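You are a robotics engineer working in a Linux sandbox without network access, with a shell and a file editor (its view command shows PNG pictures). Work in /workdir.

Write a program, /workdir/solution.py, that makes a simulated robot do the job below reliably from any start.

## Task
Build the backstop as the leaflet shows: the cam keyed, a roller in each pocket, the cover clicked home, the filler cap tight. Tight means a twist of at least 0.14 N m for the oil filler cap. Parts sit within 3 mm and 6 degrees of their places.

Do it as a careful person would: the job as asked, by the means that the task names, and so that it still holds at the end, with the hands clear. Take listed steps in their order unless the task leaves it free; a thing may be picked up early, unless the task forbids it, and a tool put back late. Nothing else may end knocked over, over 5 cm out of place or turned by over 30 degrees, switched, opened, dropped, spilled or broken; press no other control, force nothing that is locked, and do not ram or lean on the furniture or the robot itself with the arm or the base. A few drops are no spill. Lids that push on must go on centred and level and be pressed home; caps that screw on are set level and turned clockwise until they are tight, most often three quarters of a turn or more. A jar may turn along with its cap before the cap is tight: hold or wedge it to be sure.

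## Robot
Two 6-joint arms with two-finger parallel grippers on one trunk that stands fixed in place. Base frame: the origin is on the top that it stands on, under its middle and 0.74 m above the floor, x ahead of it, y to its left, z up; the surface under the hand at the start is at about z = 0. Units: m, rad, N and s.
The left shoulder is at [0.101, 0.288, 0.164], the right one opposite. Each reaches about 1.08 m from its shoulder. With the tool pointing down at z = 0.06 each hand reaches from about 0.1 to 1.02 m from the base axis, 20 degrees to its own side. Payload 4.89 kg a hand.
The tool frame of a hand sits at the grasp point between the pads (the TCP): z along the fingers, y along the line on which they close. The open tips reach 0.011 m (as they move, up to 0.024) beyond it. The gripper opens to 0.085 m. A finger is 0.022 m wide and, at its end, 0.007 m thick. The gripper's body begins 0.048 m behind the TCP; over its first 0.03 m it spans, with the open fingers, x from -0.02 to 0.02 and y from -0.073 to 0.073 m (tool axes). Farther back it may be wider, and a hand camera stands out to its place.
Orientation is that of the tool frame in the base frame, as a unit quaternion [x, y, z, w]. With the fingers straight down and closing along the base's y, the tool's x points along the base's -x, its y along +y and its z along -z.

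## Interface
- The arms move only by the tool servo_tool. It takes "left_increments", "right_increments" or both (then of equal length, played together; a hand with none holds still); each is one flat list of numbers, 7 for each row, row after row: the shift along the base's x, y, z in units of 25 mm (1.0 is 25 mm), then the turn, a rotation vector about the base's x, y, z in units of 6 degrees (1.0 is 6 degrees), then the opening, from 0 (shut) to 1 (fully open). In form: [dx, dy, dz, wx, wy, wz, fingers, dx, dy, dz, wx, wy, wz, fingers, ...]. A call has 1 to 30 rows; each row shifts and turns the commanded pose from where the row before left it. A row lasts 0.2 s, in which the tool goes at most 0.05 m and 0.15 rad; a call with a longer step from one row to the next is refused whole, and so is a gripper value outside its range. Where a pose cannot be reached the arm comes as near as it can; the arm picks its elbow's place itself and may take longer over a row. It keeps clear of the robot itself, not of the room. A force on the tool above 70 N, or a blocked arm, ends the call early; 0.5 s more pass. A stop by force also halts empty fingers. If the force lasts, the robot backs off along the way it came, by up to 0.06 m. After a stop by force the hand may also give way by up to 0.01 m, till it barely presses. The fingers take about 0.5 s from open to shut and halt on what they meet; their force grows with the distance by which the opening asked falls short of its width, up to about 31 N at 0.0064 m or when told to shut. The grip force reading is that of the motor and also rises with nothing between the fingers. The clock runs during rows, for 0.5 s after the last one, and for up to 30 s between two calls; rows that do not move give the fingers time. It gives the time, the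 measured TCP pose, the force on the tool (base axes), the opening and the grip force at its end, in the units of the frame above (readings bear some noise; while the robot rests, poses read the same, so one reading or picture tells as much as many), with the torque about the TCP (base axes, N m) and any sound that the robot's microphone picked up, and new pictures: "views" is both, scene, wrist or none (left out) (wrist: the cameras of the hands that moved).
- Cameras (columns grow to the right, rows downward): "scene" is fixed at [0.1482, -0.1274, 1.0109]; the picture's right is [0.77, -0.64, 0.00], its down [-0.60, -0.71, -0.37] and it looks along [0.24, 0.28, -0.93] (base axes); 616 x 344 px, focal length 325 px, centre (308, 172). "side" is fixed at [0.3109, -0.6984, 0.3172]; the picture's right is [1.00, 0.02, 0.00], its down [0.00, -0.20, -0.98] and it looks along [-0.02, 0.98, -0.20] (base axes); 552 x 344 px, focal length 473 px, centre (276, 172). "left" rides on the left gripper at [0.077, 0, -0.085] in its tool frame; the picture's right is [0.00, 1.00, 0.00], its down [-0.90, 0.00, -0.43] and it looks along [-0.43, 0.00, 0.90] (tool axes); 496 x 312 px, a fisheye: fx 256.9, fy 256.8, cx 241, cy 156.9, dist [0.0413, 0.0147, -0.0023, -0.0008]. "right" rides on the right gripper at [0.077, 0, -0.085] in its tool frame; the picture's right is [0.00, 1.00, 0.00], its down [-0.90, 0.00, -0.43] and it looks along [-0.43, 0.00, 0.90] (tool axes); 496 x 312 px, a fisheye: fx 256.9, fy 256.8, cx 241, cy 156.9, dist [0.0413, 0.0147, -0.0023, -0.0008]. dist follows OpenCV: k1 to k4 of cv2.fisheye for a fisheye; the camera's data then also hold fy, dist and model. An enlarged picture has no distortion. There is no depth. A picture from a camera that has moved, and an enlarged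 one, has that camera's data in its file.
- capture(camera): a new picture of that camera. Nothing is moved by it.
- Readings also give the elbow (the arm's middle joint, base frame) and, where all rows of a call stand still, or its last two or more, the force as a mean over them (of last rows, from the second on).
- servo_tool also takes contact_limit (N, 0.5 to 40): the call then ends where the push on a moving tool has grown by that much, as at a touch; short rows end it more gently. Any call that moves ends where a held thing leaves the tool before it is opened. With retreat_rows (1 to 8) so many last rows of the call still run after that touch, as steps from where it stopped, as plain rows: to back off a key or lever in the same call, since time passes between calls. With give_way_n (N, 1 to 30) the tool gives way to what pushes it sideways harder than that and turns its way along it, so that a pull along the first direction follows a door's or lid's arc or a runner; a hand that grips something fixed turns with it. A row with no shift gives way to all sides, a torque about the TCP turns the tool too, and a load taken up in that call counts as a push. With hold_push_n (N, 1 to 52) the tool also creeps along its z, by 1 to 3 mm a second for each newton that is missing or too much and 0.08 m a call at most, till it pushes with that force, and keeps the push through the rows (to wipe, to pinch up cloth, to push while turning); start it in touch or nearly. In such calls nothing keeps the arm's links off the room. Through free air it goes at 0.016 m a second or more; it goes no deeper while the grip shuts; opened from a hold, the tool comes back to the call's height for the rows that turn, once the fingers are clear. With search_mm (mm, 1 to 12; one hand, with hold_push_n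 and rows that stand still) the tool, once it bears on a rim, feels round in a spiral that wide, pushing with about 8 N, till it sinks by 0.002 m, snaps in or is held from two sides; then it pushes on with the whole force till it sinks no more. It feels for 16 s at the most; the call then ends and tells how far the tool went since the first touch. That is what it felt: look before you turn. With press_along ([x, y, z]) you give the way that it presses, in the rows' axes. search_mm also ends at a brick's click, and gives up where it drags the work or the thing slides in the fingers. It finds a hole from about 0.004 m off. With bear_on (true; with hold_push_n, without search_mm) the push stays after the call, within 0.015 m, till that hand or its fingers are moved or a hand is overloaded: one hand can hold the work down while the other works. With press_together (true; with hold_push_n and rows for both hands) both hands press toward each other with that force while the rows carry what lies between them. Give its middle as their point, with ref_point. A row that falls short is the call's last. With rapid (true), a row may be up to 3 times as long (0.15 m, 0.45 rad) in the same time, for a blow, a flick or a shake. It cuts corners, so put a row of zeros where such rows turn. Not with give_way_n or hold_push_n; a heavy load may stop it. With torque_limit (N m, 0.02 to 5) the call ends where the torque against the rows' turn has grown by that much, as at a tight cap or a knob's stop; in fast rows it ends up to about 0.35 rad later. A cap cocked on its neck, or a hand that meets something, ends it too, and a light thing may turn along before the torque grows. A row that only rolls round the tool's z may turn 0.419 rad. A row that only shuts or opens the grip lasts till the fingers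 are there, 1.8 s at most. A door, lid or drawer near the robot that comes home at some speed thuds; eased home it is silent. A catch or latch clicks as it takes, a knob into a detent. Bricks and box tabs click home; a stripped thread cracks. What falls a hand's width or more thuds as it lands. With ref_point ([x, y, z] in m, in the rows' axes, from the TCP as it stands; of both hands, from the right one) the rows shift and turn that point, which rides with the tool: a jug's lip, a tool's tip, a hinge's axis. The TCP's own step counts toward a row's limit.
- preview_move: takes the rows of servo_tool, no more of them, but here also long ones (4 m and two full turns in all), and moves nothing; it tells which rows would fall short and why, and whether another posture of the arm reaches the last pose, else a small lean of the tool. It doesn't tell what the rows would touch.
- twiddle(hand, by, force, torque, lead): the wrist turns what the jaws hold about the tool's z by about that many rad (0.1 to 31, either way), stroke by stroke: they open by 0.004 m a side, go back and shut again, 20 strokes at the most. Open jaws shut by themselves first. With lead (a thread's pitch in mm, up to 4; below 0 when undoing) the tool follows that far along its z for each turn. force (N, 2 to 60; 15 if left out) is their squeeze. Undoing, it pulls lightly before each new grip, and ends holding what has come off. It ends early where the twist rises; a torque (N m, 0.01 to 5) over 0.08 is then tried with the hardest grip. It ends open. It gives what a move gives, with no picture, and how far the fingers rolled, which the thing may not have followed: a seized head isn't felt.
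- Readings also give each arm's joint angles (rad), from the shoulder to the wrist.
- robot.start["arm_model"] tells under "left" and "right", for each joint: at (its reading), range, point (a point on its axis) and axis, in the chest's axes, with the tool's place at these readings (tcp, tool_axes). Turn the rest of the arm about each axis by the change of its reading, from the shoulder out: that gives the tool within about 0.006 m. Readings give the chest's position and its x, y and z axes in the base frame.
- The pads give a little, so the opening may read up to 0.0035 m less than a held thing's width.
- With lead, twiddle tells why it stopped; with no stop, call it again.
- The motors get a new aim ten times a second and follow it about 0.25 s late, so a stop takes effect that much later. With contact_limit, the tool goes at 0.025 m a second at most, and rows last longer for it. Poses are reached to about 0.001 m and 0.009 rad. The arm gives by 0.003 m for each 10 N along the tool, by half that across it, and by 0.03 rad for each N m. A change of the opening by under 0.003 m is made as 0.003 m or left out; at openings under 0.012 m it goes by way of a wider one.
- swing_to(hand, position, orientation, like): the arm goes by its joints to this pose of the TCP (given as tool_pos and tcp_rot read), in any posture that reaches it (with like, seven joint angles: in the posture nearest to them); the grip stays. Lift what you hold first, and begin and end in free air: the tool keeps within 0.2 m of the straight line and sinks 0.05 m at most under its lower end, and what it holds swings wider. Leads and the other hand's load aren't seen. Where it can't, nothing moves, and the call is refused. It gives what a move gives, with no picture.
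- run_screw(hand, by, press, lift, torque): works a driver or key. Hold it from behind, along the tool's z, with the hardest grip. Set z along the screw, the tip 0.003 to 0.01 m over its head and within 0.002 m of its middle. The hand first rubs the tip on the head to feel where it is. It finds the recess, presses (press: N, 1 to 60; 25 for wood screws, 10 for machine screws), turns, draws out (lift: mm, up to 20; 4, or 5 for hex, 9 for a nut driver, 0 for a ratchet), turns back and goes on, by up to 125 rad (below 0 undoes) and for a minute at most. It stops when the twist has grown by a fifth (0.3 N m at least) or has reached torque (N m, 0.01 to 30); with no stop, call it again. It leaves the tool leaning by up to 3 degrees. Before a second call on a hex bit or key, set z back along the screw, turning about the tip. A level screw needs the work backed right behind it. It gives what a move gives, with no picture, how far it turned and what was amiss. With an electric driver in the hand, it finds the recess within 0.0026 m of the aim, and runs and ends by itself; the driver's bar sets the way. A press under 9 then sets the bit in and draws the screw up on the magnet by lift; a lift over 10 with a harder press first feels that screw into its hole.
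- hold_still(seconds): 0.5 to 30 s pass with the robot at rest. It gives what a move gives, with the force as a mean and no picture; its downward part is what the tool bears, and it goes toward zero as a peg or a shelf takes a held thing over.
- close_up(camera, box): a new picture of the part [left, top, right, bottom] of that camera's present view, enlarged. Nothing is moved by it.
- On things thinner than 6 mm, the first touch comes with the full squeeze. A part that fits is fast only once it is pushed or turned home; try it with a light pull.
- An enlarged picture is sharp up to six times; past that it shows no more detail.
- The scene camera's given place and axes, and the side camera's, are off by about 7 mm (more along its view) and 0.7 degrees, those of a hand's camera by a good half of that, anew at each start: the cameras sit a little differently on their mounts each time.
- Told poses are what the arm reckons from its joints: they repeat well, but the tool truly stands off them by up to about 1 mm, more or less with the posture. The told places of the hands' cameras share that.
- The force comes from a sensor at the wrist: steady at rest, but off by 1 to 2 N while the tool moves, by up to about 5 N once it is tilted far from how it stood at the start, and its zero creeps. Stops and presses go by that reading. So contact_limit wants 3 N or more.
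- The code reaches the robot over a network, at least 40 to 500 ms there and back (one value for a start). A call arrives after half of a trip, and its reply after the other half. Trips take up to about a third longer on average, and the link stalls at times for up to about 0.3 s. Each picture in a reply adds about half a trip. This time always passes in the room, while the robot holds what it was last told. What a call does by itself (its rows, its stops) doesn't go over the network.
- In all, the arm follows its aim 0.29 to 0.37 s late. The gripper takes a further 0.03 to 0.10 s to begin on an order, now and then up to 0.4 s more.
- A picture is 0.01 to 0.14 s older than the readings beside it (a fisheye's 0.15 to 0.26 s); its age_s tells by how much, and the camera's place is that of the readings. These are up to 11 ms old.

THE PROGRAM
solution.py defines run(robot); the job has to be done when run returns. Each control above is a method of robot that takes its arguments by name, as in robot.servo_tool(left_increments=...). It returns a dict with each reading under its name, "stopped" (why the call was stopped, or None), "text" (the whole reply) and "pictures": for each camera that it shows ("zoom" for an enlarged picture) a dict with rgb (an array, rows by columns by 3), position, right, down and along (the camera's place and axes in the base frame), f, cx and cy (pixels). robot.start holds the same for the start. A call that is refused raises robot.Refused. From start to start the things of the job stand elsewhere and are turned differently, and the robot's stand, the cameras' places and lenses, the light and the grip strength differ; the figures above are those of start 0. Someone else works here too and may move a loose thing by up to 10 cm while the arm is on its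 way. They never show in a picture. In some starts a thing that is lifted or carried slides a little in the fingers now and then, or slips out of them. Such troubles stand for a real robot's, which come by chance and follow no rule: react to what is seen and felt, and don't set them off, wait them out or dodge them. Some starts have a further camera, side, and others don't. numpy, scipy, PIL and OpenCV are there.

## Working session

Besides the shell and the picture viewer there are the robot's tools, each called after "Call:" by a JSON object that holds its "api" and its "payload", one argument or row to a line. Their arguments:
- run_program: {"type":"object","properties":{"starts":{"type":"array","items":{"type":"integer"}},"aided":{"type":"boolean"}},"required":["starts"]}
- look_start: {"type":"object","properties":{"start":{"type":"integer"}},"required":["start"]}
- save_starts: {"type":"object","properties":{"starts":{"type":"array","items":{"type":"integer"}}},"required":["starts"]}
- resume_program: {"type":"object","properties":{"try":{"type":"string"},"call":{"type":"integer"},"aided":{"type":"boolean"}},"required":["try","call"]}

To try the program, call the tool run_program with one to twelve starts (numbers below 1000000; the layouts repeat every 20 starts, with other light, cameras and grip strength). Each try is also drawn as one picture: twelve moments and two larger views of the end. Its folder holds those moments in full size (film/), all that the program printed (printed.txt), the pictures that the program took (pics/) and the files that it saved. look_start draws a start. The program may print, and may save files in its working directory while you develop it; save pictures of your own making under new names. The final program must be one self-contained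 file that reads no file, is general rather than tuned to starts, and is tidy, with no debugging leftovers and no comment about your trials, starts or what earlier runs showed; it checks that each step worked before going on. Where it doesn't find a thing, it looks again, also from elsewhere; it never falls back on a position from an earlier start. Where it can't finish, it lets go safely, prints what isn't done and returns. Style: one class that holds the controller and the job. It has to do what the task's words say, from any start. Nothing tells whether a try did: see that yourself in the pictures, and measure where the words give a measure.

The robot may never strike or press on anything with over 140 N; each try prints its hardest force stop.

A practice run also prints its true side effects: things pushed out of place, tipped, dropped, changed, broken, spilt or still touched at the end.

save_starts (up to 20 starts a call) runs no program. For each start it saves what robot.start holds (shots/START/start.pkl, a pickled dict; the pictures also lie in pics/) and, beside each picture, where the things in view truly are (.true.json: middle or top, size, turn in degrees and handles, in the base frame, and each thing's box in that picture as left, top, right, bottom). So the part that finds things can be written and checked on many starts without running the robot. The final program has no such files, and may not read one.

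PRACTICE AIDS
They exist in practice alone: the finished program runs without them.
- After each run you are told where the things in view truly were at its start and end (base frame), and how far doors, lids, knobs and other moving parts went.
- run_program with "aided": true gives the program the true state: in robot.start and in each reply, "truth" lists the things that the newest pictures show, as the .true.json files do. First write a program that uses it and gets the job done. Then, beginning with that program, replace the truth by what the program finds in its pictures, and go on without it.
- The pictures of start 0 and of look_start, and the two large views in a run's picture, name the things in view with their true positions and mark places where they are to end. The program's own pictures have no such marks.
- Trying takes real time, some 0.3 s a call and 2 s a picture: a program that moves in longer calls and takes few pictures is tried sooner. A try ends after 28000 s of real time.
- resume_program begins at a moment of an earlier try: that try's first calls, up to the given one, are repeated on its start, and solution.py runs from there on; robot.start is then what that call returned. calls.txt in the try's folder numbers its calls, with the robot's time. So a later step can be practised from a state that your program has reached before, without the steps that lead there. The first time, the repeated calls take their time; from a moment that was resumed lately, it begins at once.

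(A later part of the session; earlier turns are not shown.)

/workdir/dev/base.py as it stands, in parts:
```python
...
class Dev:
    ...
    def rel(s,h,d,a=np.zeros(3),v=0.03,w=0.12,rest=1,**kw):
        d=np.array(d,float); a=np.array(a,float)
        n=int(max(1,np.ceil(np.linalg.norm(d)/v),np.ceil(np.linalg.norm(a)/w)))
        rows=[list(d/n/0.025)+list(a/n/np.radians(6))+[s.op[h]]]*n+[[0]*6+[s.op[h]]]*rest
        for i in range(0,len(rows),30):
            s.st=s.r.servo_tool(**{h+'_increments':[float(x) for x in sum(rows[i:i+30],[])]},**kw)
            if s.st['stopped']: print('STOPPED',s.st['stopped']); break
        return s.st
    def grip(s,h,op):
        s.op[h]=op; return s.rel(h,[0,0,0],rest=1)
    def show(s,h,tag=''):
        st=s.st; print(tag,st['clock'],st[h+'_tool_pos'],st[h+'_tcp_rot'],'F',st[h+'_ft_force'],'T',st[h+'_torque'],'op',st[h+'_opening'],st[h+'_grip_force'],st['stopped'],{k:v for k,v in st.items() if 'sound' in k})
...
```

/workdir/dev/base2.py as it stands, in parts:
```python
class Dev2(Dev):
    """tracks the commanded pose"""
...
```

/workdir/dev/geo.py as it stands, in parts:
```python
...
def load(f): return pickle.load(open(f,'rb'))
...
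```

```bash
cd /workdir; ls; ls dev runs; cat dev/base.py dev/base2.py dev/e11.py
```

```text
dev
pics
runs
shots
solution.py
start0
dev:
a.png
b.png
base.py
base2.py
c.png
cal0.npy
e10.py
e11.py
e2.py
e3.py
e4.py
e5.py
e6.py
e7.py
e8.py
e9.py
fit1.py
geo.py
m2.py
m3.py
m4.py
mont.py
show.py

runs:
002_start0
003_start0
004_start0
005_start0
006_start0
007_start0
008_start0
009_start0
010_start0
011_start0
import numpy as np, cv2, pickle
from scipy.spatial.transform import Rotation as Rot
DOWN = Rot.from_quat([0,1,0,0])
CAM_P = np.array([0.077,0,-0.085])
def ori(yaw=0, tilt=0):
    """tilt>0: fingers lean toward the camera side, so the camera looks more straight down"""
    return Rot.from_euler('z',yaw,degrees=True)*Rot.from_euler('y',tilt,degrees=True)*DOWN
class Dev:
    def __init__(s, robot):
        s.r=robot; s.st=robot.start; s.op={'left':1.0,'right':1.0}; s.n=0; s.log=[]
        for h in s.op: s.op[h]=min(1,s.st[h+'_opening']/0.085)
    def pos(s,h): return np.array(s.st[h+'_tool_pos'])
    def rot(s,h): return Rot.from_quat(s.st[h+'_tcp_rot'])
    def move(s,h,pos=None,R=None,op=None,v=0.03,w=0.12,rest=1,**kw):
        if op is not None: s.op[h]=op
        d=np.zeros(3) if pos is None else np.array(pos)-s.pos(h)
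        a=np.zeros(3) if R is None else (R*s.rot(h).inv()).as_rotvec()
        return s.rel(h,d,a,v,w,rest,**kw)
    def rel(s,h,d,a=np.zeros(3),v=0.03,w=0.12,rest=1,**kw):
        d=np.array(d,float); a=np.array(a,float)
        n=int(max(1,np.ceil(np.linalg.norm(d)/v),np.ceil(np.linalg.norm(a)/w)))
        rows=[list(d/n/0.025)+list(a/n/np.radians(6))+[s.op[h]]]*n+[[0]*6+[s.op[h]]]*rest
        for i in range(0,len(rows),30):
            s.st=s.r.servo_tool(**{h+'_increments':[float(x) for x in sum(rows[i:i+30],[])]},**kw)
            if s.st['stopped']: print('STOPPED',s.st['stopped']); break
        return s.st
    def grip(s,h,op):
        s.op[h]=op; return s.rel(h,[0,0,0],rest=1)
    def show(s,h,tag=''):
        st=s.st; print(tag,st['clock'],st[h+'_tool_pos'],st[h+'_tcp_rot'],'F',st[h+'_ft_force'],'T',st[h+'_torque'],'op',st[h+'_opening'],st[h+'_grip_force'],st['stopped'],{k:v for k,v in st.items() if 'sound' in k})
    def view(s,h,pt,dist,yaw=0,lean=0):
        """camera looks at pt from dist, its axis leaning by lean from the vertical"""
        R=ori(yaw,25.4-lean); along=R.apply([-0.429,0,0.903])
        s.move(h,np.array(pt)-along*dist-R.apply(CAM_P),R,rest=2)
        s.st=s.r.hold_still(seconds=0.5)
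    def save(s,p,h,tag):
        p=dict(p); p['tag']=tag; p['hand']=h
        if h in s.op: p['tool_pos']=s.st[h+'_tool_pos']; p['tool_rot']=s.st[h+'_tcp_rot']; p['opening']=s.st[h+'_opening']; p['joints']=s.st[h+'_joint angles']
        pickle.dump(p,open(f'v{s.n:03d}_{tag}.pkl','wb')); s.n+=1; return p
    def cap(s,h,tag):
        r=s.r.capture(camera=h); return s.save(r['pictures'][h],h,tag)
    def zoom(s,h,pt,size,tag):
        """close-up round pt, size = box side in px"""
        if h in s.op:
            R=s.rot(h); c=s.pos(h)+R.apply(CAM_P); M=R.apply([[0,1,0],[-0.903,0,-0.429],[-0.429,0,0.903]])
            q=M@(np.array(pt)-c); r=np.hypot(q[0],q[1]); th=np.arctan2(r,q[2]); td=th*(1+0.0413*th**2+0.0147*th**4)
            u=241+256.9*td*q[0]/max(r,1e-9); v=156.9+256.9*td*q[1]/max(r,1e-9); W,H=496,312
        else:
            p=s.r.start['pictures'][h]; q=np.array([p['right'],p['down'],p['along']])@(np.array(pt)-p['position'])
            u=p['cx']+p['f']*q[0]/q[2]; v=p['cy']+p['f']*q[1]/q[2]; H,W=p['rgb'].shape[:2]
        u=np.clip(u,size/2,W-size/2); v=np.clip(v,size/2,H-size/2)
        r=s.r.close_up(camera=h,box=[int(u-size/2),int(v-size/2),int(u+size/2),int(v+size/2)])
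        return s.save(r['pictures']['zoom'],h,tag)
class Dev2(Dev):
    """tracks the commanded pose"""
    def __init__(s,robot):
        super().__init__(robot); s.aim={h:s.pos(h) for h in s.op}; s.R={h:s.rot(h) for h in s.op}
    def to(s,h,pos=None,R=None,op=None,sync=0.5,**kw):
        if op is not None: s.op[h]=op
        pos=s.aim[h] if pos is None else np.array(pos,float); R=s.R[h] if R is None else R
        s.rel(h,pos-s.aim[h],(R*s.R[h].inv()).as_rotvec(),**kw)
        s.aim[h]=pos.copy(); s.R[h]=R
        if s.st['stopped']: s.aim[h]=s.pos(h); s.R[h]=s.rot(h)
        else: s.aim[h]+=sync*(s.pos(h)-pos)
        return s.st
    def fine(s,h,pos,R=None,tol=0.0003):
        pos=np.array(pos,float)
        for k in range(8):
            s.to(h,pos+[0,0,0.003],R,rest=0,sync=0.3); s.to(h,pos,R,rest=2,sync=0.4)
            if np.linalg.norm((s.pos(h)-pos)[:2])<tol: break
        s.show(h,f'fine{k}')
    def txt(s):
        print('   TXT',[l for l in s.st['text'].split('\n') if not l.startswith(('left_','right_','chest','clock'))])
    def look(s,h,pt,dist,yaw=0,lean=0):
        R=ori(yaw,25.4-lean); along=R.apply([-0.429,0,0.903])
        s.to(h,np.array(pt)-along*dist-R.apply(CAM_P),R,rest=3)
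def run(robot):
    d=Dev2(robot); d.st=robot.hold_still(seconds=0.5); h='left'; d.op[h]=0; d.show(h)
    tot=0
    def pr():
        st=d.st; print(round(tot,2),st[h+'_tool_pos'],st[h+'_ft_force'],st[h+'_torque'][2],st[h+'_joint angles'][-1],st[h+'_opening'],[l[:100] for l in st['text'].split('\n') if not l.startswith(('left','right','chest','clock'))])
    d.rel(h,[0,0,-0.004],rest=2); pr()
    for k in range(20):
        d.rel(h,[0,0,0],[0,0,-0.03],w=0.02,rest=2); tot+=0.03; pr()
        if abs(d.st[h+'_torque'][2])>0.28: break
    d.rel(h,[0,0,0.004],rest=2); pr()
    d.grip(h,0.5); pr(); d.rel(h,[0,0,0.04])
```

```bash
cd /workdir; cat dev/geo.py dev/fit1.py dev/mont.py dev/show.py
```

```text
import numpy as np, cv2, pickle, glob
from scipy.spatial.transform import Rotation as Rot
from scipy.optimize import least_squares
from scipy.ndimage import map_coordinates
def load(f): return pickle.load(open(f,'rb'))
def cam(p,cal):
    M=np.array([p['right'],p['down'],p['along']]); u,_,vt=np.linalg.svd(M); M=u@vt
    return Rot.from_rotvec(cal[3:6]).as_matrix()@M, p['position']+M.T@cal[:3]
def proj(p,cal,P):
    M,c=cam(p,cal); q=(P-c)@M.T
    return np.stack([p['cx']+p['f']*q[...,0]/q[...,2],p['cy']+p['f']*q[...,1]/q[...,2]],-1)-0.5
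def back(p,cal,uv,z):
    M,c=cam(p,cal); uv=np.array(uv,float)+0.5
    d=np.stack([(uv[...,0]-p['cx'])/p['f'],(uv[...,1]-p['cy'])/p['f'],np.ones(uv.shape[:-1])],-1)@M
    return c+d*((z-c[2])/d[...,2])[...,None]
def ortho(p,cal,c,half,z,n=900):
    g=(np.arange(n)+0.5-n/2)/n*2*half; X,Y=np.meshgrid(g,-g)
    P=np.stack([c[0]+X,c[1]+Y,np.full_like(X,z)],-1); uv=proj(p,cal,P).astype(np.float32)
    return cv2.remap(cv2.cvtColor(p['rgb'],cv2.COLOR_RGB2BGR),uv[...,0],uv[...,1],cv2.INTER_CUBIC)
def circ(c,r,z,n=90,a0=0,a1=2*np.pi):
    a=np.linspace(a0,a1,n,endpoint=False); return np.stack([c[0]+r*np.cos(a),c[1]+r*np.sin(a),np.full(n,z)],-1),np.stack([np.cos(a),np.sin(a),0*a],-1)
def gray(p,s=0.8): return cv2.GaussianBlur(np.sqrt(p['rgb'].astype(np.float32).mean(2)+4),(0,0),s)
def edges(p,cal,g,P,N,rng,pol=0):
    uv=proj(p,cal,P); T=np.cross(N,[0,0,1.]); t=proj(p,cal,P+T*1e-4)-uv; n=np.stack([t[:,1],-t[:,0]],-1); n/=np.linalg.norm(n,axis=1)[:,None]
    n*=np.sign(((proj(p,cal,P+N*1e-4)-uv)*n).sum(1))[:,None]
    s=np.arange(-rng-1,rng+1.01,0.5); Q=uv[:,None]+n[:,None]*s[None,:,None]
    v=map_coordinates(g,[Q[...,1],Q[...,0]],order=1,mode='nearest'); d=v[:,2:]-v[:,:-2]; d=np.abs(d) if pol==0 else d*pol
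    k=d[:,1:-1].argmax(1)+1; i=np.arange(len(k)); a,b,c=d[i,k-1],d[i,k],d[i,k+1]
    off=s[k+1]+0.5*np.clip(0.5*(a-c)/np.minimum(a-2*b+c,-1e-9),-1,1); H,W=g.shape
    ok=(uv[:,0]>rng)&(uv[:,0]<W-rng)&(uv[:,1]>rng)&(uv[:,1]<H-rng)&(b>0.25)&(b>=a)&(b>=c)
    return uv+n*off[:,None],n,ok,b
import sys; sys.path.insert(0,'dev')
from geo import *
fs=sorted(glob.glob('runs/003_start0/v*_housing.pkl')); ps=[load(f) for f in fs]; G=[gray(p) for p in ps]
# x: cal(6), cx, cy, z_race, r_in, r_out, z_shaft, r_shaft
x=np.array([0,0,0,0,0,0,0.40,0.08,0.046,0.0365,0.041,0.05,0.0115])
def model(x):
    c=x[6:8]; return [circ(c,x[9],x[8])+(1,),circ(c,x[10],x[8])+(-1,),circ(c,x[12],x[11],40,-2.4,2.4)+(-1,)]
# coarse shift per view
for p,g in zip(ps,G):
    best=None
    o=ortho(p,x[:6],x[6:8],0.07,x[8],280); o=np.sqrt(o.astype(np.float32).mean(2))
    for r in np.arange(0.034,0.044,0.0005):
        yy,xx=np.mgrid[-100:101,-100:101]*0.0005; rr=np.hypot(xx,yy); t=(np.abs(rr-r)<0.0018).astype(np.float32); t2=((np.abs(rr-r)<0.004)&(t==0)).astype(np.float32); t=t/t.sum()-t2/t2.sum()
        s=cv2.matchTemplate(o,t,cv2.TM_CCORR); k=np.unravel_index(s.argmax(),s.shape)
        if best is None or s.max()>best[0]: best=(s.max(),r,x[6]+(k[1]+100.5-140)*0.0005,x[7]-(k[0]+100.5-140)*0.0005)
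    print(np.round(best,4)); p['best']=best
def res0(x):
    return np.concatenate([(proj(p,x[:6],circ(x[6:8],x[9],x[8],8)[0])-proj(p,np.zeros(6),circ(p['best'][2:],p['best'][1],0.046,8)[0])).ravel() for p in ps]+[x[:6]*100])
x=least_squares(res0,x).x; x[10]=x[9]+0.002; x[9]-=0.002; x[11]=x[8]+0.005; print(np.round(x,4))
for rng in (8,6,4,3,2,2):
    obs=[[edges(p,x[:6],g,P,N,rng,pol) for P,N,pol in model(x)] for p,g in zip(ps,G)]
    def res(x,split=False):
        r=[np.concatenate([(((proj(p,x[:6],P)-q)*n).sum(1))[ok] for (P,N,_),(q,n,ok,b) in zip(model(x),o)]) for p,o in zip(ps,obs)]
        return r if split else np.concatenate(r)
    x=least_squares(res,x,loss='soft_l1',f_scale=0.5,x_scale=1e-3).x
    print(np.round(x*1000,2),[round(float(np.median(np.abs(r))),2) for r in res(x,True)])
np.save('dev/cal0.npy',x)
from mont import mont
ims=[]
for p in ps:
    im=cv2.cvtColor(p['rgb'],cv2.COLOR_RGB2BGR).copy()
    for P,N,_ in model(x):
        for u in proj(p,x[:6],P): cv2.circle(im,tuple(np.round(u).astype(int)),1,(0,0,255),-1)
    ims.append(im)
mont(ims,4,'dev/a.png',0.8)
import sys,cv2,numpy as np
def mont(files,cols,out,scale=1.0,labels=None):
    ims=[cv2.imread(f) if isinstance(f,str) else f for f in files]
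    ims=[cv2.resize(i,None,fx=scale,fy=scale,interpolation=cv2.INTER_CUBIC if scale>1 else cv2.INTER_AREA) if scale!=1 else i.copy() for i in ims]
    h=max(i.shape[0] for i in ims); w=max(i.shape[1] for i in ims)
    rows=(len(ims)+cols-1)//cols
    M=np.zeros((h*rows,w*cols,3),np.uint8)
    for k,i in enumerate(ims):
        if labels is not None: cv2.putText(i,str(labels[k]),(4,16),0,0.55,(0,255,255),2)
        M[k//cols*h:k//cols*h+i.shape[0],k%cols*w:k%cols*w+i.shape[1]]=i
    cv2.imwrite(out,M)
if __name__=='__main__':
    mont(sys.argv[4:],int(sys.argv[2]),sys.argv[1],float(sys.argv[3]))
import sys,glob,pickle,cv2
sys.path.insert(0,'/workdir/dev')
from mont import mont
def show(files,cols,out,scale):
    ps=[pickle.load(open(f,'rb')) for f in files]
    mont([cv2.cvtColor(p['rgb'],cv2.COLOR_RGB2BGR) for p in ps],cols,out,scale,[f.split('/')[-1][:-4] for f in files])
if __name__=='__main__': show(sys.argv[4:],int(sys.argv[2]),sys.argv[1],float(sys.argv[3]))
```

Call:
{"api": "resume_program", "payload": {
  "try": "011_start0",
  "call": 331,
  "aided": true
}}

```text
start 0: the program ran to its end; ended at 505 s after 25 calls; force stops 0; side effects: none; picture: runs/012_start0/film.png
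truly, at the start (base frame, m): star cam middle [0.223, 0.116, 0.017], turned -158.0 degrees; black shaft key middle [0.43, 0.215, 0.022], turned -90.0 degrees; clutch roller middle [0.317, 0.142, 0.013], turned -21.0 degrees; clutch roller middle [0.364, -0.114, 0.013], turned -168.0 degrees; clutch roller middle [0.454, -0.109, 0.013], turned 81.0 degrees; clutch roller middle [0.238, -0.015, 0.013], turned -175.0 degrees; clutch roller middle [0.27, -0.01, 0.013], turned 18.0 degrees; backstop cover middle [0.346, 0.44, 0.014], turned -85.0 degrees; oil filler cap middle [0.32, 0.204, 0.012], turned 171.0 degrees; backstop leaflet middle [0.622, 0.038, 0.133], turned -80.0 degrees; wire brush middle [0.66, 0.495, 0.02], turned -110.0 degrees; masking tape middle [0.64, -0.305, 0.013], turned -90.0 degrees
truly, at the end (base frame, m): backstop cover middle [0.39, 0.095, 0.058], turned -93.0 degrees; oil filler cap middle [0.39, 0.095, 0.075], turned 162.0 degrees; backstop leaflet middle [0.622, 0.038, 0.133], turned -80.0 degrees; masking tape middle [0.64, -0.305, 0.013], turned -90.0 degrees
 470.4 [0.3896, 0.0947, 0.1012] [-0.498, 0.867, 0.001, 0.001] F [0.1, -0.3, 0.0] T [0.07, 0.0, -0.08] op 0.0283 30.7 None {}
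0 [0.3896, 0.0946, 0.1012] [-2.9, 0.6, 10.5] -0.09 1.531 0.0283 []
0.03 [0.3896, 0.0946, 0.1012] [-3.3, 0.9, 11.0] 0.07 1.506 0.0283 []
0.06 [0.3896, 0.0946, 0.1012] [-2.4, 1.5, 10.3] 0.1 1.477 0.0283 []
0.09 [0.3896, 0.0947, 0.1012] [-2.1, 0.9, 10.7] 0.1 1.449 0.0283 []
0.12 [0.3896, 0.0947, 0.1012] [-2.6, 0.9, 11.1] 0.11 1.419 0.0283 []
0.15 [0.3896, 0.0947, 0.1012] [-2.6, 1.1, 11.0] 0.15 1.389 0.0283 []
0.18 [0.3896, 0.0947, 0.1011] [-2.9, 1.0, 11.2] 0.15 1.358 0.0283 []
0.21 [0.3896, 0.0947, 0.1011] [-2.8, 1.1, 11.6] 0.17 1.328 0.0283 []
0.24 [0.3896, 0.0947, 0.1011] [-2.9, 1.2, 11.5] 0.18 1.295 0.0283 []
0.27 [0.3896, 0.0947, 0.1011] [-2.8, 1.2, 10.8] 0.18 1.271 0.0283 []
0.3 [0.3895, 0.0947, 0.1011] [-2.8, 1.0, 11.1] 0.18 1.239 0.0283 []
0.33 [0.3895, 0.0947, 0.1011] [-3.3, 1.2, 10.5] 0.16 1.208 0.0283 []
0.36 [0.3895, 0.0947, 0.1011] [-2.7, 1.6, 11.2] 0.19 1.176 0.0283 []
0.39 [0.3895, 0.0947, 0.1011] [-3.5, 0.3, 11.1] 0.17 1.148 0.0283 []
0.42 [0.3895, 0.0947, 0.1011] [-3.0, 0.5, 10.8] 0.18 1.119 0.0283 []
0.45 [0.3895, 0.0947, 0.1011] [-2.9, 0.6, 11.1] 0.15 1.086 0.0283 []
0.48 [0.3895, 0.0947, 0.1011] [-3.0, 0.9, 10.8] 0.17 1.056 0.0283 []
0.51 [0.3895, 0.0947, 0.1011] [-3.4, 0.8, 10.6] 0.23 1.03 0.0283 []
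0.54 [0.3895, 0.0948, 0.101] [-3.1, 1.0, 10.6] 0.21 0.997 0.0288 []
0.57 [0.3895, 0.0948, 0.101] [-3.3, 0.5, 10.0] 0.21 0.972 0.0288 []
0.6 [0.3895, 0.0948, 0.101] [-3.5, 0.8, 10.4] 0.22 0.939 0.0288 []
0.6 [0.3895, 0.0948, 0.101] [-0.7, -0.7, 0.4] 0.16 0.935 0.0288 []
0.6 [0.3895, 0.0948, 0.101] [-0.4, -0.7, 0.0] -0.02 0.935 0.0423 []
```

```bash
cd /workdir; ls runs/012_start0 runs/011_start0 | head -40; tail -45 runs/011_start0/printed.txt | cut -c1-200; cat dev/e10.py; tail -32 runs/011_start0/calls.txt | cut -c1-150
```

```text
runs/011_start0:
calls.txt
film
film.png
pics
printed.txt
solution.py
v000_done.pkl

runs/012_start0:
calls.txt
film
film.png
printed.txt
solution.py
 426.1 [0.3899, 0.095, 0.0975] [0.04, 0.999, -0.001, -0.001] F [-0.2, 0.4, 0.8] T [-0.04, -0.04, 0.01] op 0.0291 30.8 None {}
3 [0.39, 0.0949, 0.1002] [0.4, -0.2, -2.0] [0.01, -0.04, 0.01] -1.119 0.0297 []
6 [0.3899, 0.0951, 0.0997] [0.5, -0.4, 0.0] [0.04, -0.03, -0.01] -1.119 0.0291 []
STOPPED stopped in row 5 (left hand): the torque grew by the amount asked; the commanded pose is now the measured one
9 [0.3899, 0.0948, 0.1013] [-0.2, -0.5, 0.3] [0.09, -0.03, -0.08] 1.529 0.0283 ['stopped in row 5 (left hand): the torque grew by the amount asked; the commanded pose is now the mea']
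9.02 [0.3899, 0.0948, 0.1013] [-0.3, -0.7, -0.1] [0.1, -0.05, 0.07] 1.515 0.0283 []
9.04 [0.3899, 0.0948, 0.1013] [-0.2, -0.2, -0.1] [0.04, -0.02, 0.08] 1.494 0.0283 []
9.06 [0.3899, 0.0948, 0.1013] [-0.6, -1.0, 0.5] [0.14, -0.1, 0.08] 1.475 0.0283 []
9.08 [0.3899, 0.0948, 0.1013] [0.3, -0.8, 0.2] [0.13, 0.03, 0.09] 1.456 0.0283 []
9.1 [0.3899, 0.0948, 0.1013] [0.0, -0.5, 0.4] [0.09, 0.01, 0.12] 1.435 0.0283 []
9.12 [0.3899, 0.0948, 0.1013] [0.0, -0.4, 0.3] [0.06, 0.0, 0.14] 1.414 0.0283 []
9.14 [0.3899, 0.0948, 0.1013] [0.0, -0.2, 0.2] [0.04, 0.01, 0.15] 1.395 0.0283 []
9.16 [0.3899, 0.0948, 0.1013] [0.6, -0.6, 0.1] [0.1, 0.09, 0.15] 1.377 0.0283 []
9.18 [0.3899, 0.0948, 0.1013] [0.2, -0.6, 0.4] [0.07, 0.02, 0.16] 1.356 0.0283 []
9.2 [0.3899, 0.0948, 0.1013] [-0.3, -0.2, 0.5] [0.01, -0.03, 0.16] 1.333 0.0283 []
9.22 [0.3899, 0.0948, 0.1013] [-0.1, -0.8, 0.2] [0.09, 0.01, 0.18] 1.316 0.0283 []
9.24 [0.3899, 0.0948, 0.1013] [-0.2, -0.6, 0.1] [0.07, -0.02, 0.18] 1.295 0.0283 []
9.26 [0.3898, 0.0948, 0.1013] [0.0, -0.9, -0.1] [0.11, 0.02, 0.17] 1.278 0.0283 []
9.28 [0.3898, 0.0948, 0.1013] [0.0, -0.3, 0.3] [0.05, 0.01, 0.17] 1.255 0.0283 []
9.3 [0.3898, 0.0948, 0.1013] [-0.3, -0.4, 0.4] [0.05, -0.03, 0.18] 1.234 0.0283 []
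9.32 [0.3898, 0.0948, 0.1012] [-0.1, -0.4, 0.5] [0.06, 0.0, 0.17] 1.213 0.0283 []
9.34 [0.3898, 0.0948, 0.1012] [-0.4, -1.0, 0.6] [0.13, -0.05, 0.16] 1.199 0.0283 []
9.36 [0.3898, 0.0948, 0.1012] [-0.5, -0.3, 0.5] [0.04, -0.08, 0.18] 1.178 0.0283 []
9.38 [0.3898, 0.0948, 0.1012] [-0.6, -0.6, 0.9] [0.09, -0.07, 0.17] 1.155 0.0283 []
9.4 [0.3898, 0.0948, 0.1012] [0.1, -0.5, -0.2] [0.07, 0.02, 0.18] 1.134 0.0283 []
9.42 [0.3898, 0.0948, 0.1012] [-0.2, -0.8, 0.1] [0.13, -0.02, 0.16] 1.114 0.0283 []
9.44 [0.3898, 0.0949, 0.1012] [-0.5, -0.6, 0.6] [0.08, -0.07, 0.16] 1.093 0.0283 []
9.46 [0.3898, 0.0949, 0.1012] [-0.4, -0.8, 0.0] [0.12, -0.06, 0.18] 1.079 0.0283 []
9.48 [0.3898, 0.0949, 0.1012] [-0.5, -0.6, 0.5] [0.1, -0.07, 0.17] 1.056 0.0283 []
9.5 [0.3898, 0.0949, 0.1012] [0.5, -0.9, 0.0] [0.15, 0.08, 0.18] 1.035 0.0283 []
9.52 [0.3898, 0.0949, 0.1012] [0.1, -1.1, 0.0] [0.17, 0.02, 0.23] 1.016 0.0283 []
9.54 [0.3898, 0.0949, 0.1012] [0.0, -0.9, 0.3] [0.13, 0.0, 0.2] 0.995 0.0283 []
9.56 [0.3898, 0.0949, 0.1012] [0.2, -1.3, 0.5] [0.17, 0.02, 0.23] 0.974 0.0283 []
9.58 [0.3898, 0.0949, 0.1012] [-0.3, -1.2, 0.5] [0.16, -0.04, 0.21] 0.956 0.0283 []
9.6 [0.3898, 0.0949, 0.1012] [-0.2, -1.1, 0.3] [0.17, -0.02, 0.21] 0.935 0.0283 []
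9.6 [0.3898, 0.0949, 0.1012] [-0.4, -0.6, 0.3] [0.1, -0.07, 0.0] 0.927 0.0423 []
def run(robot):
    d=Dev2(robot); d.st=robot.hold_still(seconds=0.5); h='left'; d.op[h]=0; d.show(h)
    tot=0; z=0.1010
    def pr():
        st=d.st; print(round(tot,2),st[h+'_tool_pos'],st[h+'_ft_force'],st[h+'_torque'],st[h+'_joint angles'][-1],st[h+'_opening'],[l[:100] for l in st['text'].split('\n') if not l.startswith(('left','right','chest','clock'))])
    d.grip(h,0.47); d.to(h,[0.390,0.095,0.105],ori(80),w=0.4); d.to(h,[0.390,0.095,z]); d.grip(h,0)
    for stroke in range(6):
        d.rel(h,[0,0,-0.002*3/6.283],[0,0,-3.0],w=0.11,rest=1,torque_limit=0.06); tot+=3; pr()
        if d.st['stopped']: break
        d.grip(h,0.47); d.rel(h,[0,0,0],[0,0,3.0],w=0.4); d.grip(h,0)
    for k in range(30):
        d.rel(h,[0,0,0],[0,0,-0.02],w=0.02,rest=2); tot+=0.02; pr()
        if abs(d.st[h+'_torque'][2])>0.25: break
    d.grip(h,0.5); pr(); d.rel(h,[0,0,0.04]); d.zoom(h,[0.39,0.095,0.08],140,'done')
333 471.9 s servo_tool
334 473.2 s servo_tool
335 474.4 s servo_tool
336 475.7 s servo_tool
337 477.0 s servo_tool
338 478.3 s servo_tool
339 479.6 s servo_tool
340 480.8 s servo_tool
341 482.1 s servo_tool
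342 483.4 s servo_tool
343 484.7 s servo_tool
344 486.0 s servo_tool
345 487.3 s servo_tool
346 488.6 s servo_tool
347 489.9 s servo_tool
348 491.1 s servo_tool
349 492.4 s servo_tool
350 493.7 s servo_tool
351 495.1 s servo_tool
352 496.4 s servo_tool
353 497.7 s servo_tool
354 498.9 s servo_tool
355 500.2 s servo_tool
356 501.5 s servo_tool
357 502.8 s servo_tool
358 504.1 s servo_tool
359 505.4 s servo_tool
360 506.7 s servo_tool
361 508.1 s servo_tool
362 509.4 s servo_tool
363 510.6 s servo_tool
364 510.7 s close_up
```

View /workdir/runs/012_start0/film.png

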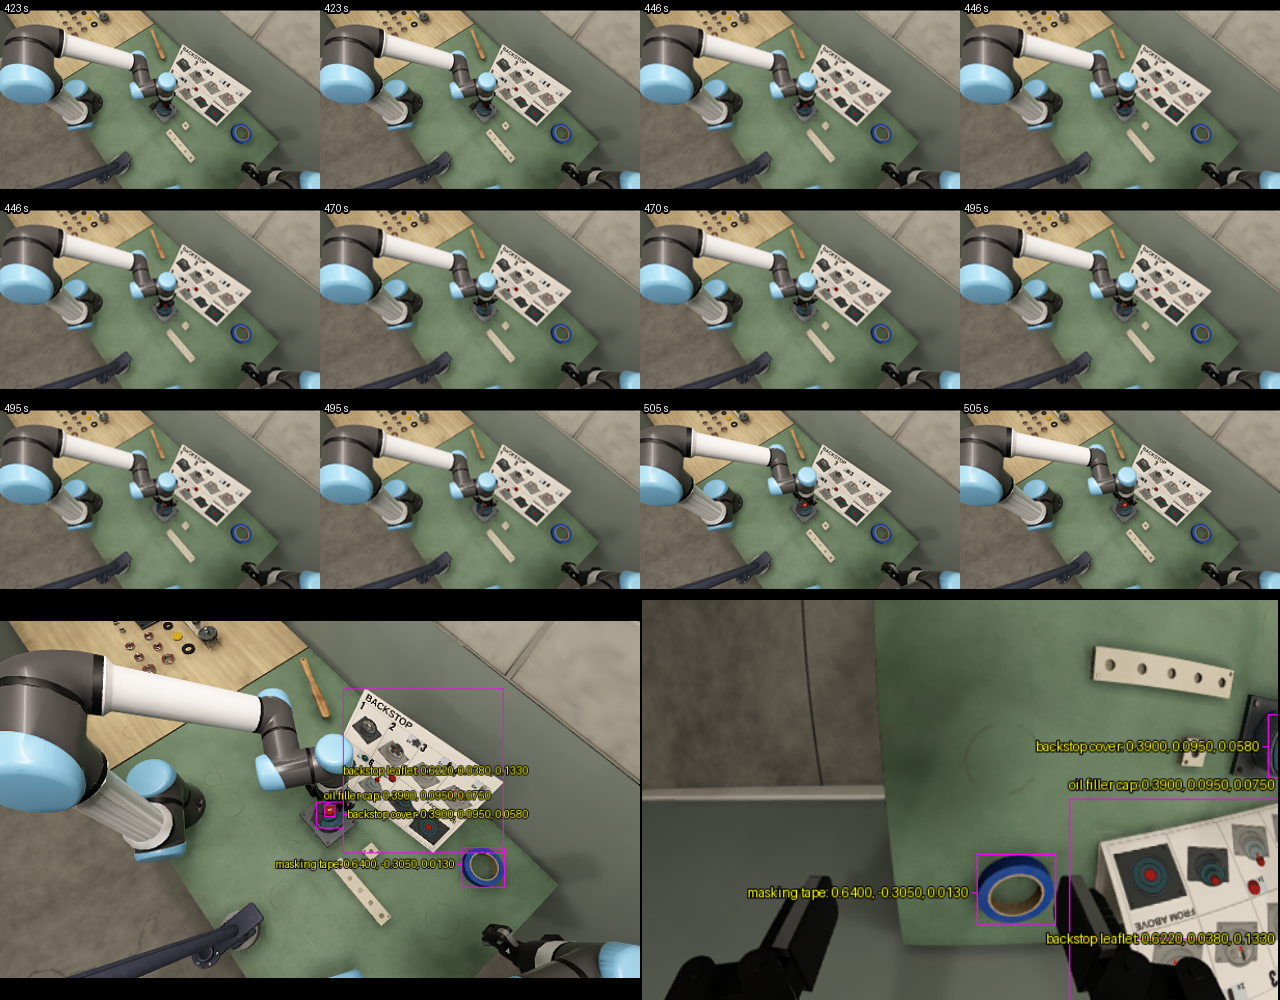

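```bash
cd /workdir; cat > dev/e12.py <<'E'
def run(robot):
    d=Dev2(robot); d.st=robot.hold_still(seconds=0.5); h='left'; d.op[h]=0; d.show(h)
    tot=0
    def pr():
        T=[]
        for i in range(3): T.append(robot.hold_still(seconds=0.5)[h+'_torque'][2])
        r=robot.capture(camera='left')
        tr=[(t['name'][-5:],{k:v for k,v in t.items() if 'turn' in k},t.get('middle')) for t in r['truth'] if 'cap' in t['name'] or 'cover' in t['name']]
        st=d.st; print(round(tot,2),st[h+'_tool_pos'][2],st[h+'_ft_force'][2],T,st[h+'_joint angles'][-1],st[h+'_opening'],tr,[l[:100] for l in st['text'].split('\n') if not l.startswith(('left','right','chest','clock'))])
    r=robot.capture(camera='left'); print(r['truth'])
    pr()
    for k in range(18):
        d.rel(h,[0,0,0],[0,0,-0.06],w=0.02,rest=2); tot+=0.06; pr()
        if abs(d.st[h+'_torque'][2])>0.3: break
    d.grip(h,0.5); pr(); d.rel(h,[0,0,0.04])
E
cat dev/base.py dev/base2.py dev/e12.py > solution.py; python -c "
import json;print(json.load(open('shots/0/pics/000_scene.true.json')))" | cut -c1-900
```

```text
{'time_s': 0.0, 'things': [{'name': 'star cam', 'centre': [0.223, 0.116, 0.017], 'size': [0.069, 0.067, 0.034], 'yaw': -158.0, 'tilt': 0, 'foot_top_z': [0.0, 0.034], 'box': [260, 206, 282, 229]}, {'name': 'black shaft key', 'centre': [0.43, 0.215, 0.022], 'size': [0.008, 0.008, 0.036], 'yaw': -90.0, 'tilt': 0, 'foot_top_z': [0.004, 0.04]}, {'name': 'clutch roller', 'centre': [0.317, 0.142, 0.013], 'size': [0.012, 0.012, 0.026], 'yaw': -21.0, 'tilt': 0, 'foot_top_z': [0.0, 0.026]}, {'name': 'clutch roller', 'centre': [0.364, -0.114, 0.013], 'size': [0.012, 0.012, 0.026], 'yaw': -168.0, 'tilt': 0, 'foot_top_z': [0.0, 0.026]}, {'name': 'clutch roller', 'centre': [0.454, -0.109, 0.013], 'size': [0.012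, 0.012, 0.026], 'yaw': 81.0, 'tilt': 0, 'foot_top_z': [0.0, 0.026]}, {'name': 'clutch roller', 'centre': [0.238, -0.015, 0.013], 'size': [0.012, 0.012, 0.026], 'yaw': -175.0, 'tilt': 0, 'foot_t
```

Call:
{"api": "resume_program", "payload": {
  "try": "011_start0",
  "call": 331,
  "aided": true
}}

```text
start 0: the program ran to its end; ended at 571 s after 102 calls; force stops 0; side effects: none; picture: runs/013_start0/film.png
truly, at the start (base frame, m): star cam middle [0.223, 0.116, 0.017], turned -158.0 degrees; black shaft key middle [0.43, 0.215, 0.022], turned -90.0 degrees; clutch roller middle [0.317, 0.142, 0.013], turned -21.0 degrees; clutch roller middle [0.364, -0.114, 0.013], turned -168.0 degrees; clutch roller middle [0.454, -0.109, 0.013], turned 81.0 degrees; clutch roller middle [0.238, -0.015, 0.013], turned -175.0 degrees; clutch roller middle [0.27, -0.01, 0.013], turned 18.0 degrees; backstop cover middle [0.346, 0.44, 0.014], turned -85.0 degrees; oil filler cap middle [0.32, 0.204, 0.012], turned 171.0 degrees; backstop leaflet middle [0.622, 0.038, 0.133], turned -80.0 degrees; wire brush middle [0.66, 0.495, 0.02], turned -110.0 degrees; masking tape middle [0.64, -0.305, 0.013], turned -90.0 degrees
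truly, at the end (base frame, m): backstop cover middle [0.39, 0.095, 0.058], turned -112.0 degrees; oil filler cap middle [0.39, 0.095, 0.075], turned 143.0 degrees; backstop leaflet middle [0.622, 0.038, 0.133], turned -80.0 degrees; masking tape middle [0.64, -0.305, 0.013], turned -90.0 degrees
 T [0.07, 0.0, -0.08] op 0.0283 30.7 None {}
[{'name': 'backstop cover', 'centre': [0.39, 0.095, 0.058], 'size': [0.084, 0.084, 0.027], 'yaw': -84.0, 'tilt': 0, 'foot_top_z': [0.045, 0.072]}, {'name': 'oil filler cap', 'centre': [0.39, 0.095, 0.075], 'size': [0.03, 0.03, 0.023], 'yaw': -165.0, 'tilt': 0, 'foot_top_z': [0.064, 0.087]}, {'name': 'backstop leaflet', 'centre': [0.622, 0.038, 0.133], 'size': [0.42, 0.193, 0.265], 'yaw': -80.0, 'tilt': 0, 'foot_top_z': [0.0, 0.265]}, {'name': 'masking tape', 'centre': [0.64, -0.305, 0.013], 'size': [0.112, 0.112, 0.025], 'yaw': -90.0, 'tilt': 0, 'foot_top_z': [0.0, 0.025]}]
0 0.1012 0.0 [-0.08, -0.07, -0.08] 1.529 0.0283 [('cover', {}, None), ('r cap', {}, None)] []
0.06 0.1012 0.7 [0.08, 0.08, 0.07] 1.478 0.0283 [('cover', {}, None), ('r cap', {}, None)] []
0.12 0.1012 0.3 [0.1, 0.1, 0.1] 1.412 0.0283 [('cover', {}, None), ('r cap', {}, None)] []
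0.18 0.1012 0.7 [0.15, 0.15, 0.15] 1.356 0.0283 [('cover', {}, None), ('r cap', {}, None)] []
0.24 0.1012 0.1 [0.16, 0.16, 0.17] 1.299 0.0283 [('cover', {}, None), ('r cap', {}, None)] []
0.3 0.1011 -0.3 [0.16, 0.15, 0.15] 1.234 0.0283 [('cover', {}, None), ('r cap', {}, None)] []
0.36 0.1011 0.0 [0.16, 0.15, 0.14] 1.175 0.0283 [('cover', {}, None), ('r cap', {}, None)] []
0.42 0.1011 0.4 [0.16, 0.16, 0.16] 1.114 0.0283 [('cover', {}, None), ('r cap', {}, None)] []
0.48 0.1011 0.1 [0.17, 0.16, 0.17] 1.058 0.0283 [('cover', {}, None), ('r cap', {}, None)] []
0.54 0.1011 0.6 [0.18, 0.17, 0.17] 0.995 0.0288 [('cover', {}, None), ('r cap', {}, None)] []
0.6 0.1011 0.0 [0.16, 0.17, 0.18] 0.937 0.0288 [('cover', {}, None), ('r cap', {}, None)] []
0.66 0.1011 0.7 [0.16, 0.15, 0.16] 0.878 0.0288 [('cover', {}, None), ('r cap', {}, None)] []
0.72 0.1011 0.2 [0.18, 0.18, 0.19] 0.817 0.0291 [('cover', {}, None), ('r cap', {}, None)] []
0.78 0.1011 0.0 [0.14, 0.17, 0.18] 0.761 0.0291 [('cover', {}, None), ('r cap', {}, None)] []
0.84 0.1011 -0.1 [0.16, 0.16, 0.16] 0.696 0.0291 [('cover', {}, None), ('r cap', {}, None)] []
0.9 0.1011 0.3 [0.17, 0.17, 0.16] 0.639 0.0291 [('cover', {}, None), ('r cap', {}, None)] []
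0.96 0.1011 -0.2 [0.17, 0.17, 0.18] 0.574 0.0291 [('cover', {}, None), ('r cap', {}, None)] []
1.02 0.1011 0.0 [0.17, 0.18, 0.16] 0.513 0.0291 [('cover', {}, None), ('r cap', {}, None)] []
1.08 0.1011 0.1 [0.17, 0.16, 0.16] 0.454 0.0297 [('cover', {}, None), ('r cap', {}, None)] []
1.08 0.101 -0.3 [0.0, 0.0, 0.0] 0.443 0.0431 [('cover', {}, None), ('r cap', {}, None)] []
```

```bash
cd /workdir; sed -i "s/(t\['name'\]\[-5:\],{k:v for k,v in t.items() if 'turn' in k},t.get('middle'))/(t['yaw'],t['foot_top_z'][1])/; s/range(18)/range(14)/; s/range(3): T/range(2): T/; s/-0.06\],w=0.02,rest=2); tot+=0.06/-0.05],w=0.02,rest=2); tot+=0.05/; s/r=robot.capture(camera='left'); print(r\['truth'\])/pass/" dev/e12.py; cat dev/base.py dev/base2.py dev/e12.py > solution.py
```

```text
(no output)
```

Call:
{"api": "resume_program", "payload": {
  "try": "011_start0",
  "call": 331,
  "aided": true
}}

```text
start 0: the program ran to its end; ended at 533 s after 65 calls; force stops 0; side effects: none; picture: runs/014_start0/film.png
truly, at the start (base frame, m): star cam middle [0.223, 0.116, 0.017], turned -158.0 degrees; black shaft key middle [0.43, 0.215, 0.022], turned -90.0 degrees; clutch roller middle [0.317, 0.142, 0.013], turned -21.0 degrees; clutch roller middle [0.364, -0.114, 0.013], turned -168.0 degrees; clutch roller middle [0.454, -0.109, 0.013], turned 81.0 degrees; clutch roller middle [0.238, -0.015, 0.013], turned -175.0 degrees; clutch roller middle [0.27, -0.01, 0.013], turned 18.0 degrees; backstop cover middle [0.346, 0.44, 0.014], turned -85.0 degrees; oil filler cap middle [0.32, 0.204, 0.012], turned 171.0 degrees; backstop leaflet middle [0.622, 0.038, 0.133], turned -80.0 degrees; wire brush middle [0.66, 0.495, 0.02], turned -110.0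 degrees; masking tape middle [0.64, -0.305, 0.013], turned -90.0 degrees
truly, at the end (base frame, m): backstop cover middle [0.39, 0.095, 0.058], turned -97.0 degrees; oil filler cap middle [0.39, 0.095, 0.075], turned 158.0 degrees; backstop leaflet middle [0.622, 0.038, 0.133], turned -80.0 degrees; masking tape middle [0.64, -0.305, 0.013], turned -90.0 degrees
 470.4 [0.3896, 0.0947, 0.1012] [-0.498, 0.867, 0.001, 0.001] F [0.1, -0.3, 0.0] T [0.07, 0.0, -0.08] op 0.0283 30.7 None {}
0 0.1012 0.0 [-0.08, -0.08] 1.529 0.0283 [(-84.0, 0.072), (-165.0, 0.087)] []
0.05 0.1012 0.0 [0.1, 0.09] 1.487 0.0283 [(-84.0, 0.072), (-168.0, 0.087)] []
0.1 0.1012 -0.1 [0.09, 0.09] 1.438 0.0283 [(-84.0, 0.072), (-170.0, 0.087)] []
0.15 0.1012 0.5 [0.13, 0.12] 1.388 0.0283 [(-84.0, 0.072), (-173.0, 0.087)] []
0.2 0.1012 0.3 [0.16, 0.16] 1.337 0.0283 [(-84.0, 0.072), (-176.0, 0.087)] []
0.25 0.1012 -0.1 [0.16, 0.16] 1.29 0.0283 [(-85.0, 0.072), (-179.0, 0.087)] []
0.3 0.1012 0.4 [0.16, 0.16] 1.241 0.0283 [(-85.0, 0.072), (178.0, 0.087)] []
0.35 0.1011 0.2 [0.18, 0.17] 1.189 0.0283 [(-85.0, 0.072), (175.0, 0.087)] []
0.4 0.1011 0.5 [0.17, 0.17] 1.141 0.0283 [(-86.0, 0.072), (173.0, 0.087)] []
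0.45 0.1011 -0.2 [0.17, 0.16] 1.086 0.0283 [(-86.0, 0.072), (170.0, 0.087)] []
0.5 0.1011 0.3 [0.15, 0.14] 1.042 0.0283 [(-88.0, 0.072), (167.0, 0.087)] []
0.55 0.1011 0.6 [0.18, 0.18] 0.99 0.0288 [(-90.0, 0.072), (165.0, 0.087)] []
0.6 0.1011 0.3 [0.16, 0.16] 0.941 0.0288 [(-92.0, 0.072), (163.0, 0.087)] []
0.65 0.1011 0.1 [0.17, 0.16] 0.892 0.0288 [(-95.0, 0.072), (161.0, 0.087)] []
0.7 0.1011 0.7 [0.17, 0.17] 0.845 0.0288 [(-97.0, 0.072), (158.0, 0.087)] []
0.7 0.1011 0.5 [0.0, 0.01] 0.834 0.0423 [(-97.0, 0.072), (158.0, 0.087)] []
```

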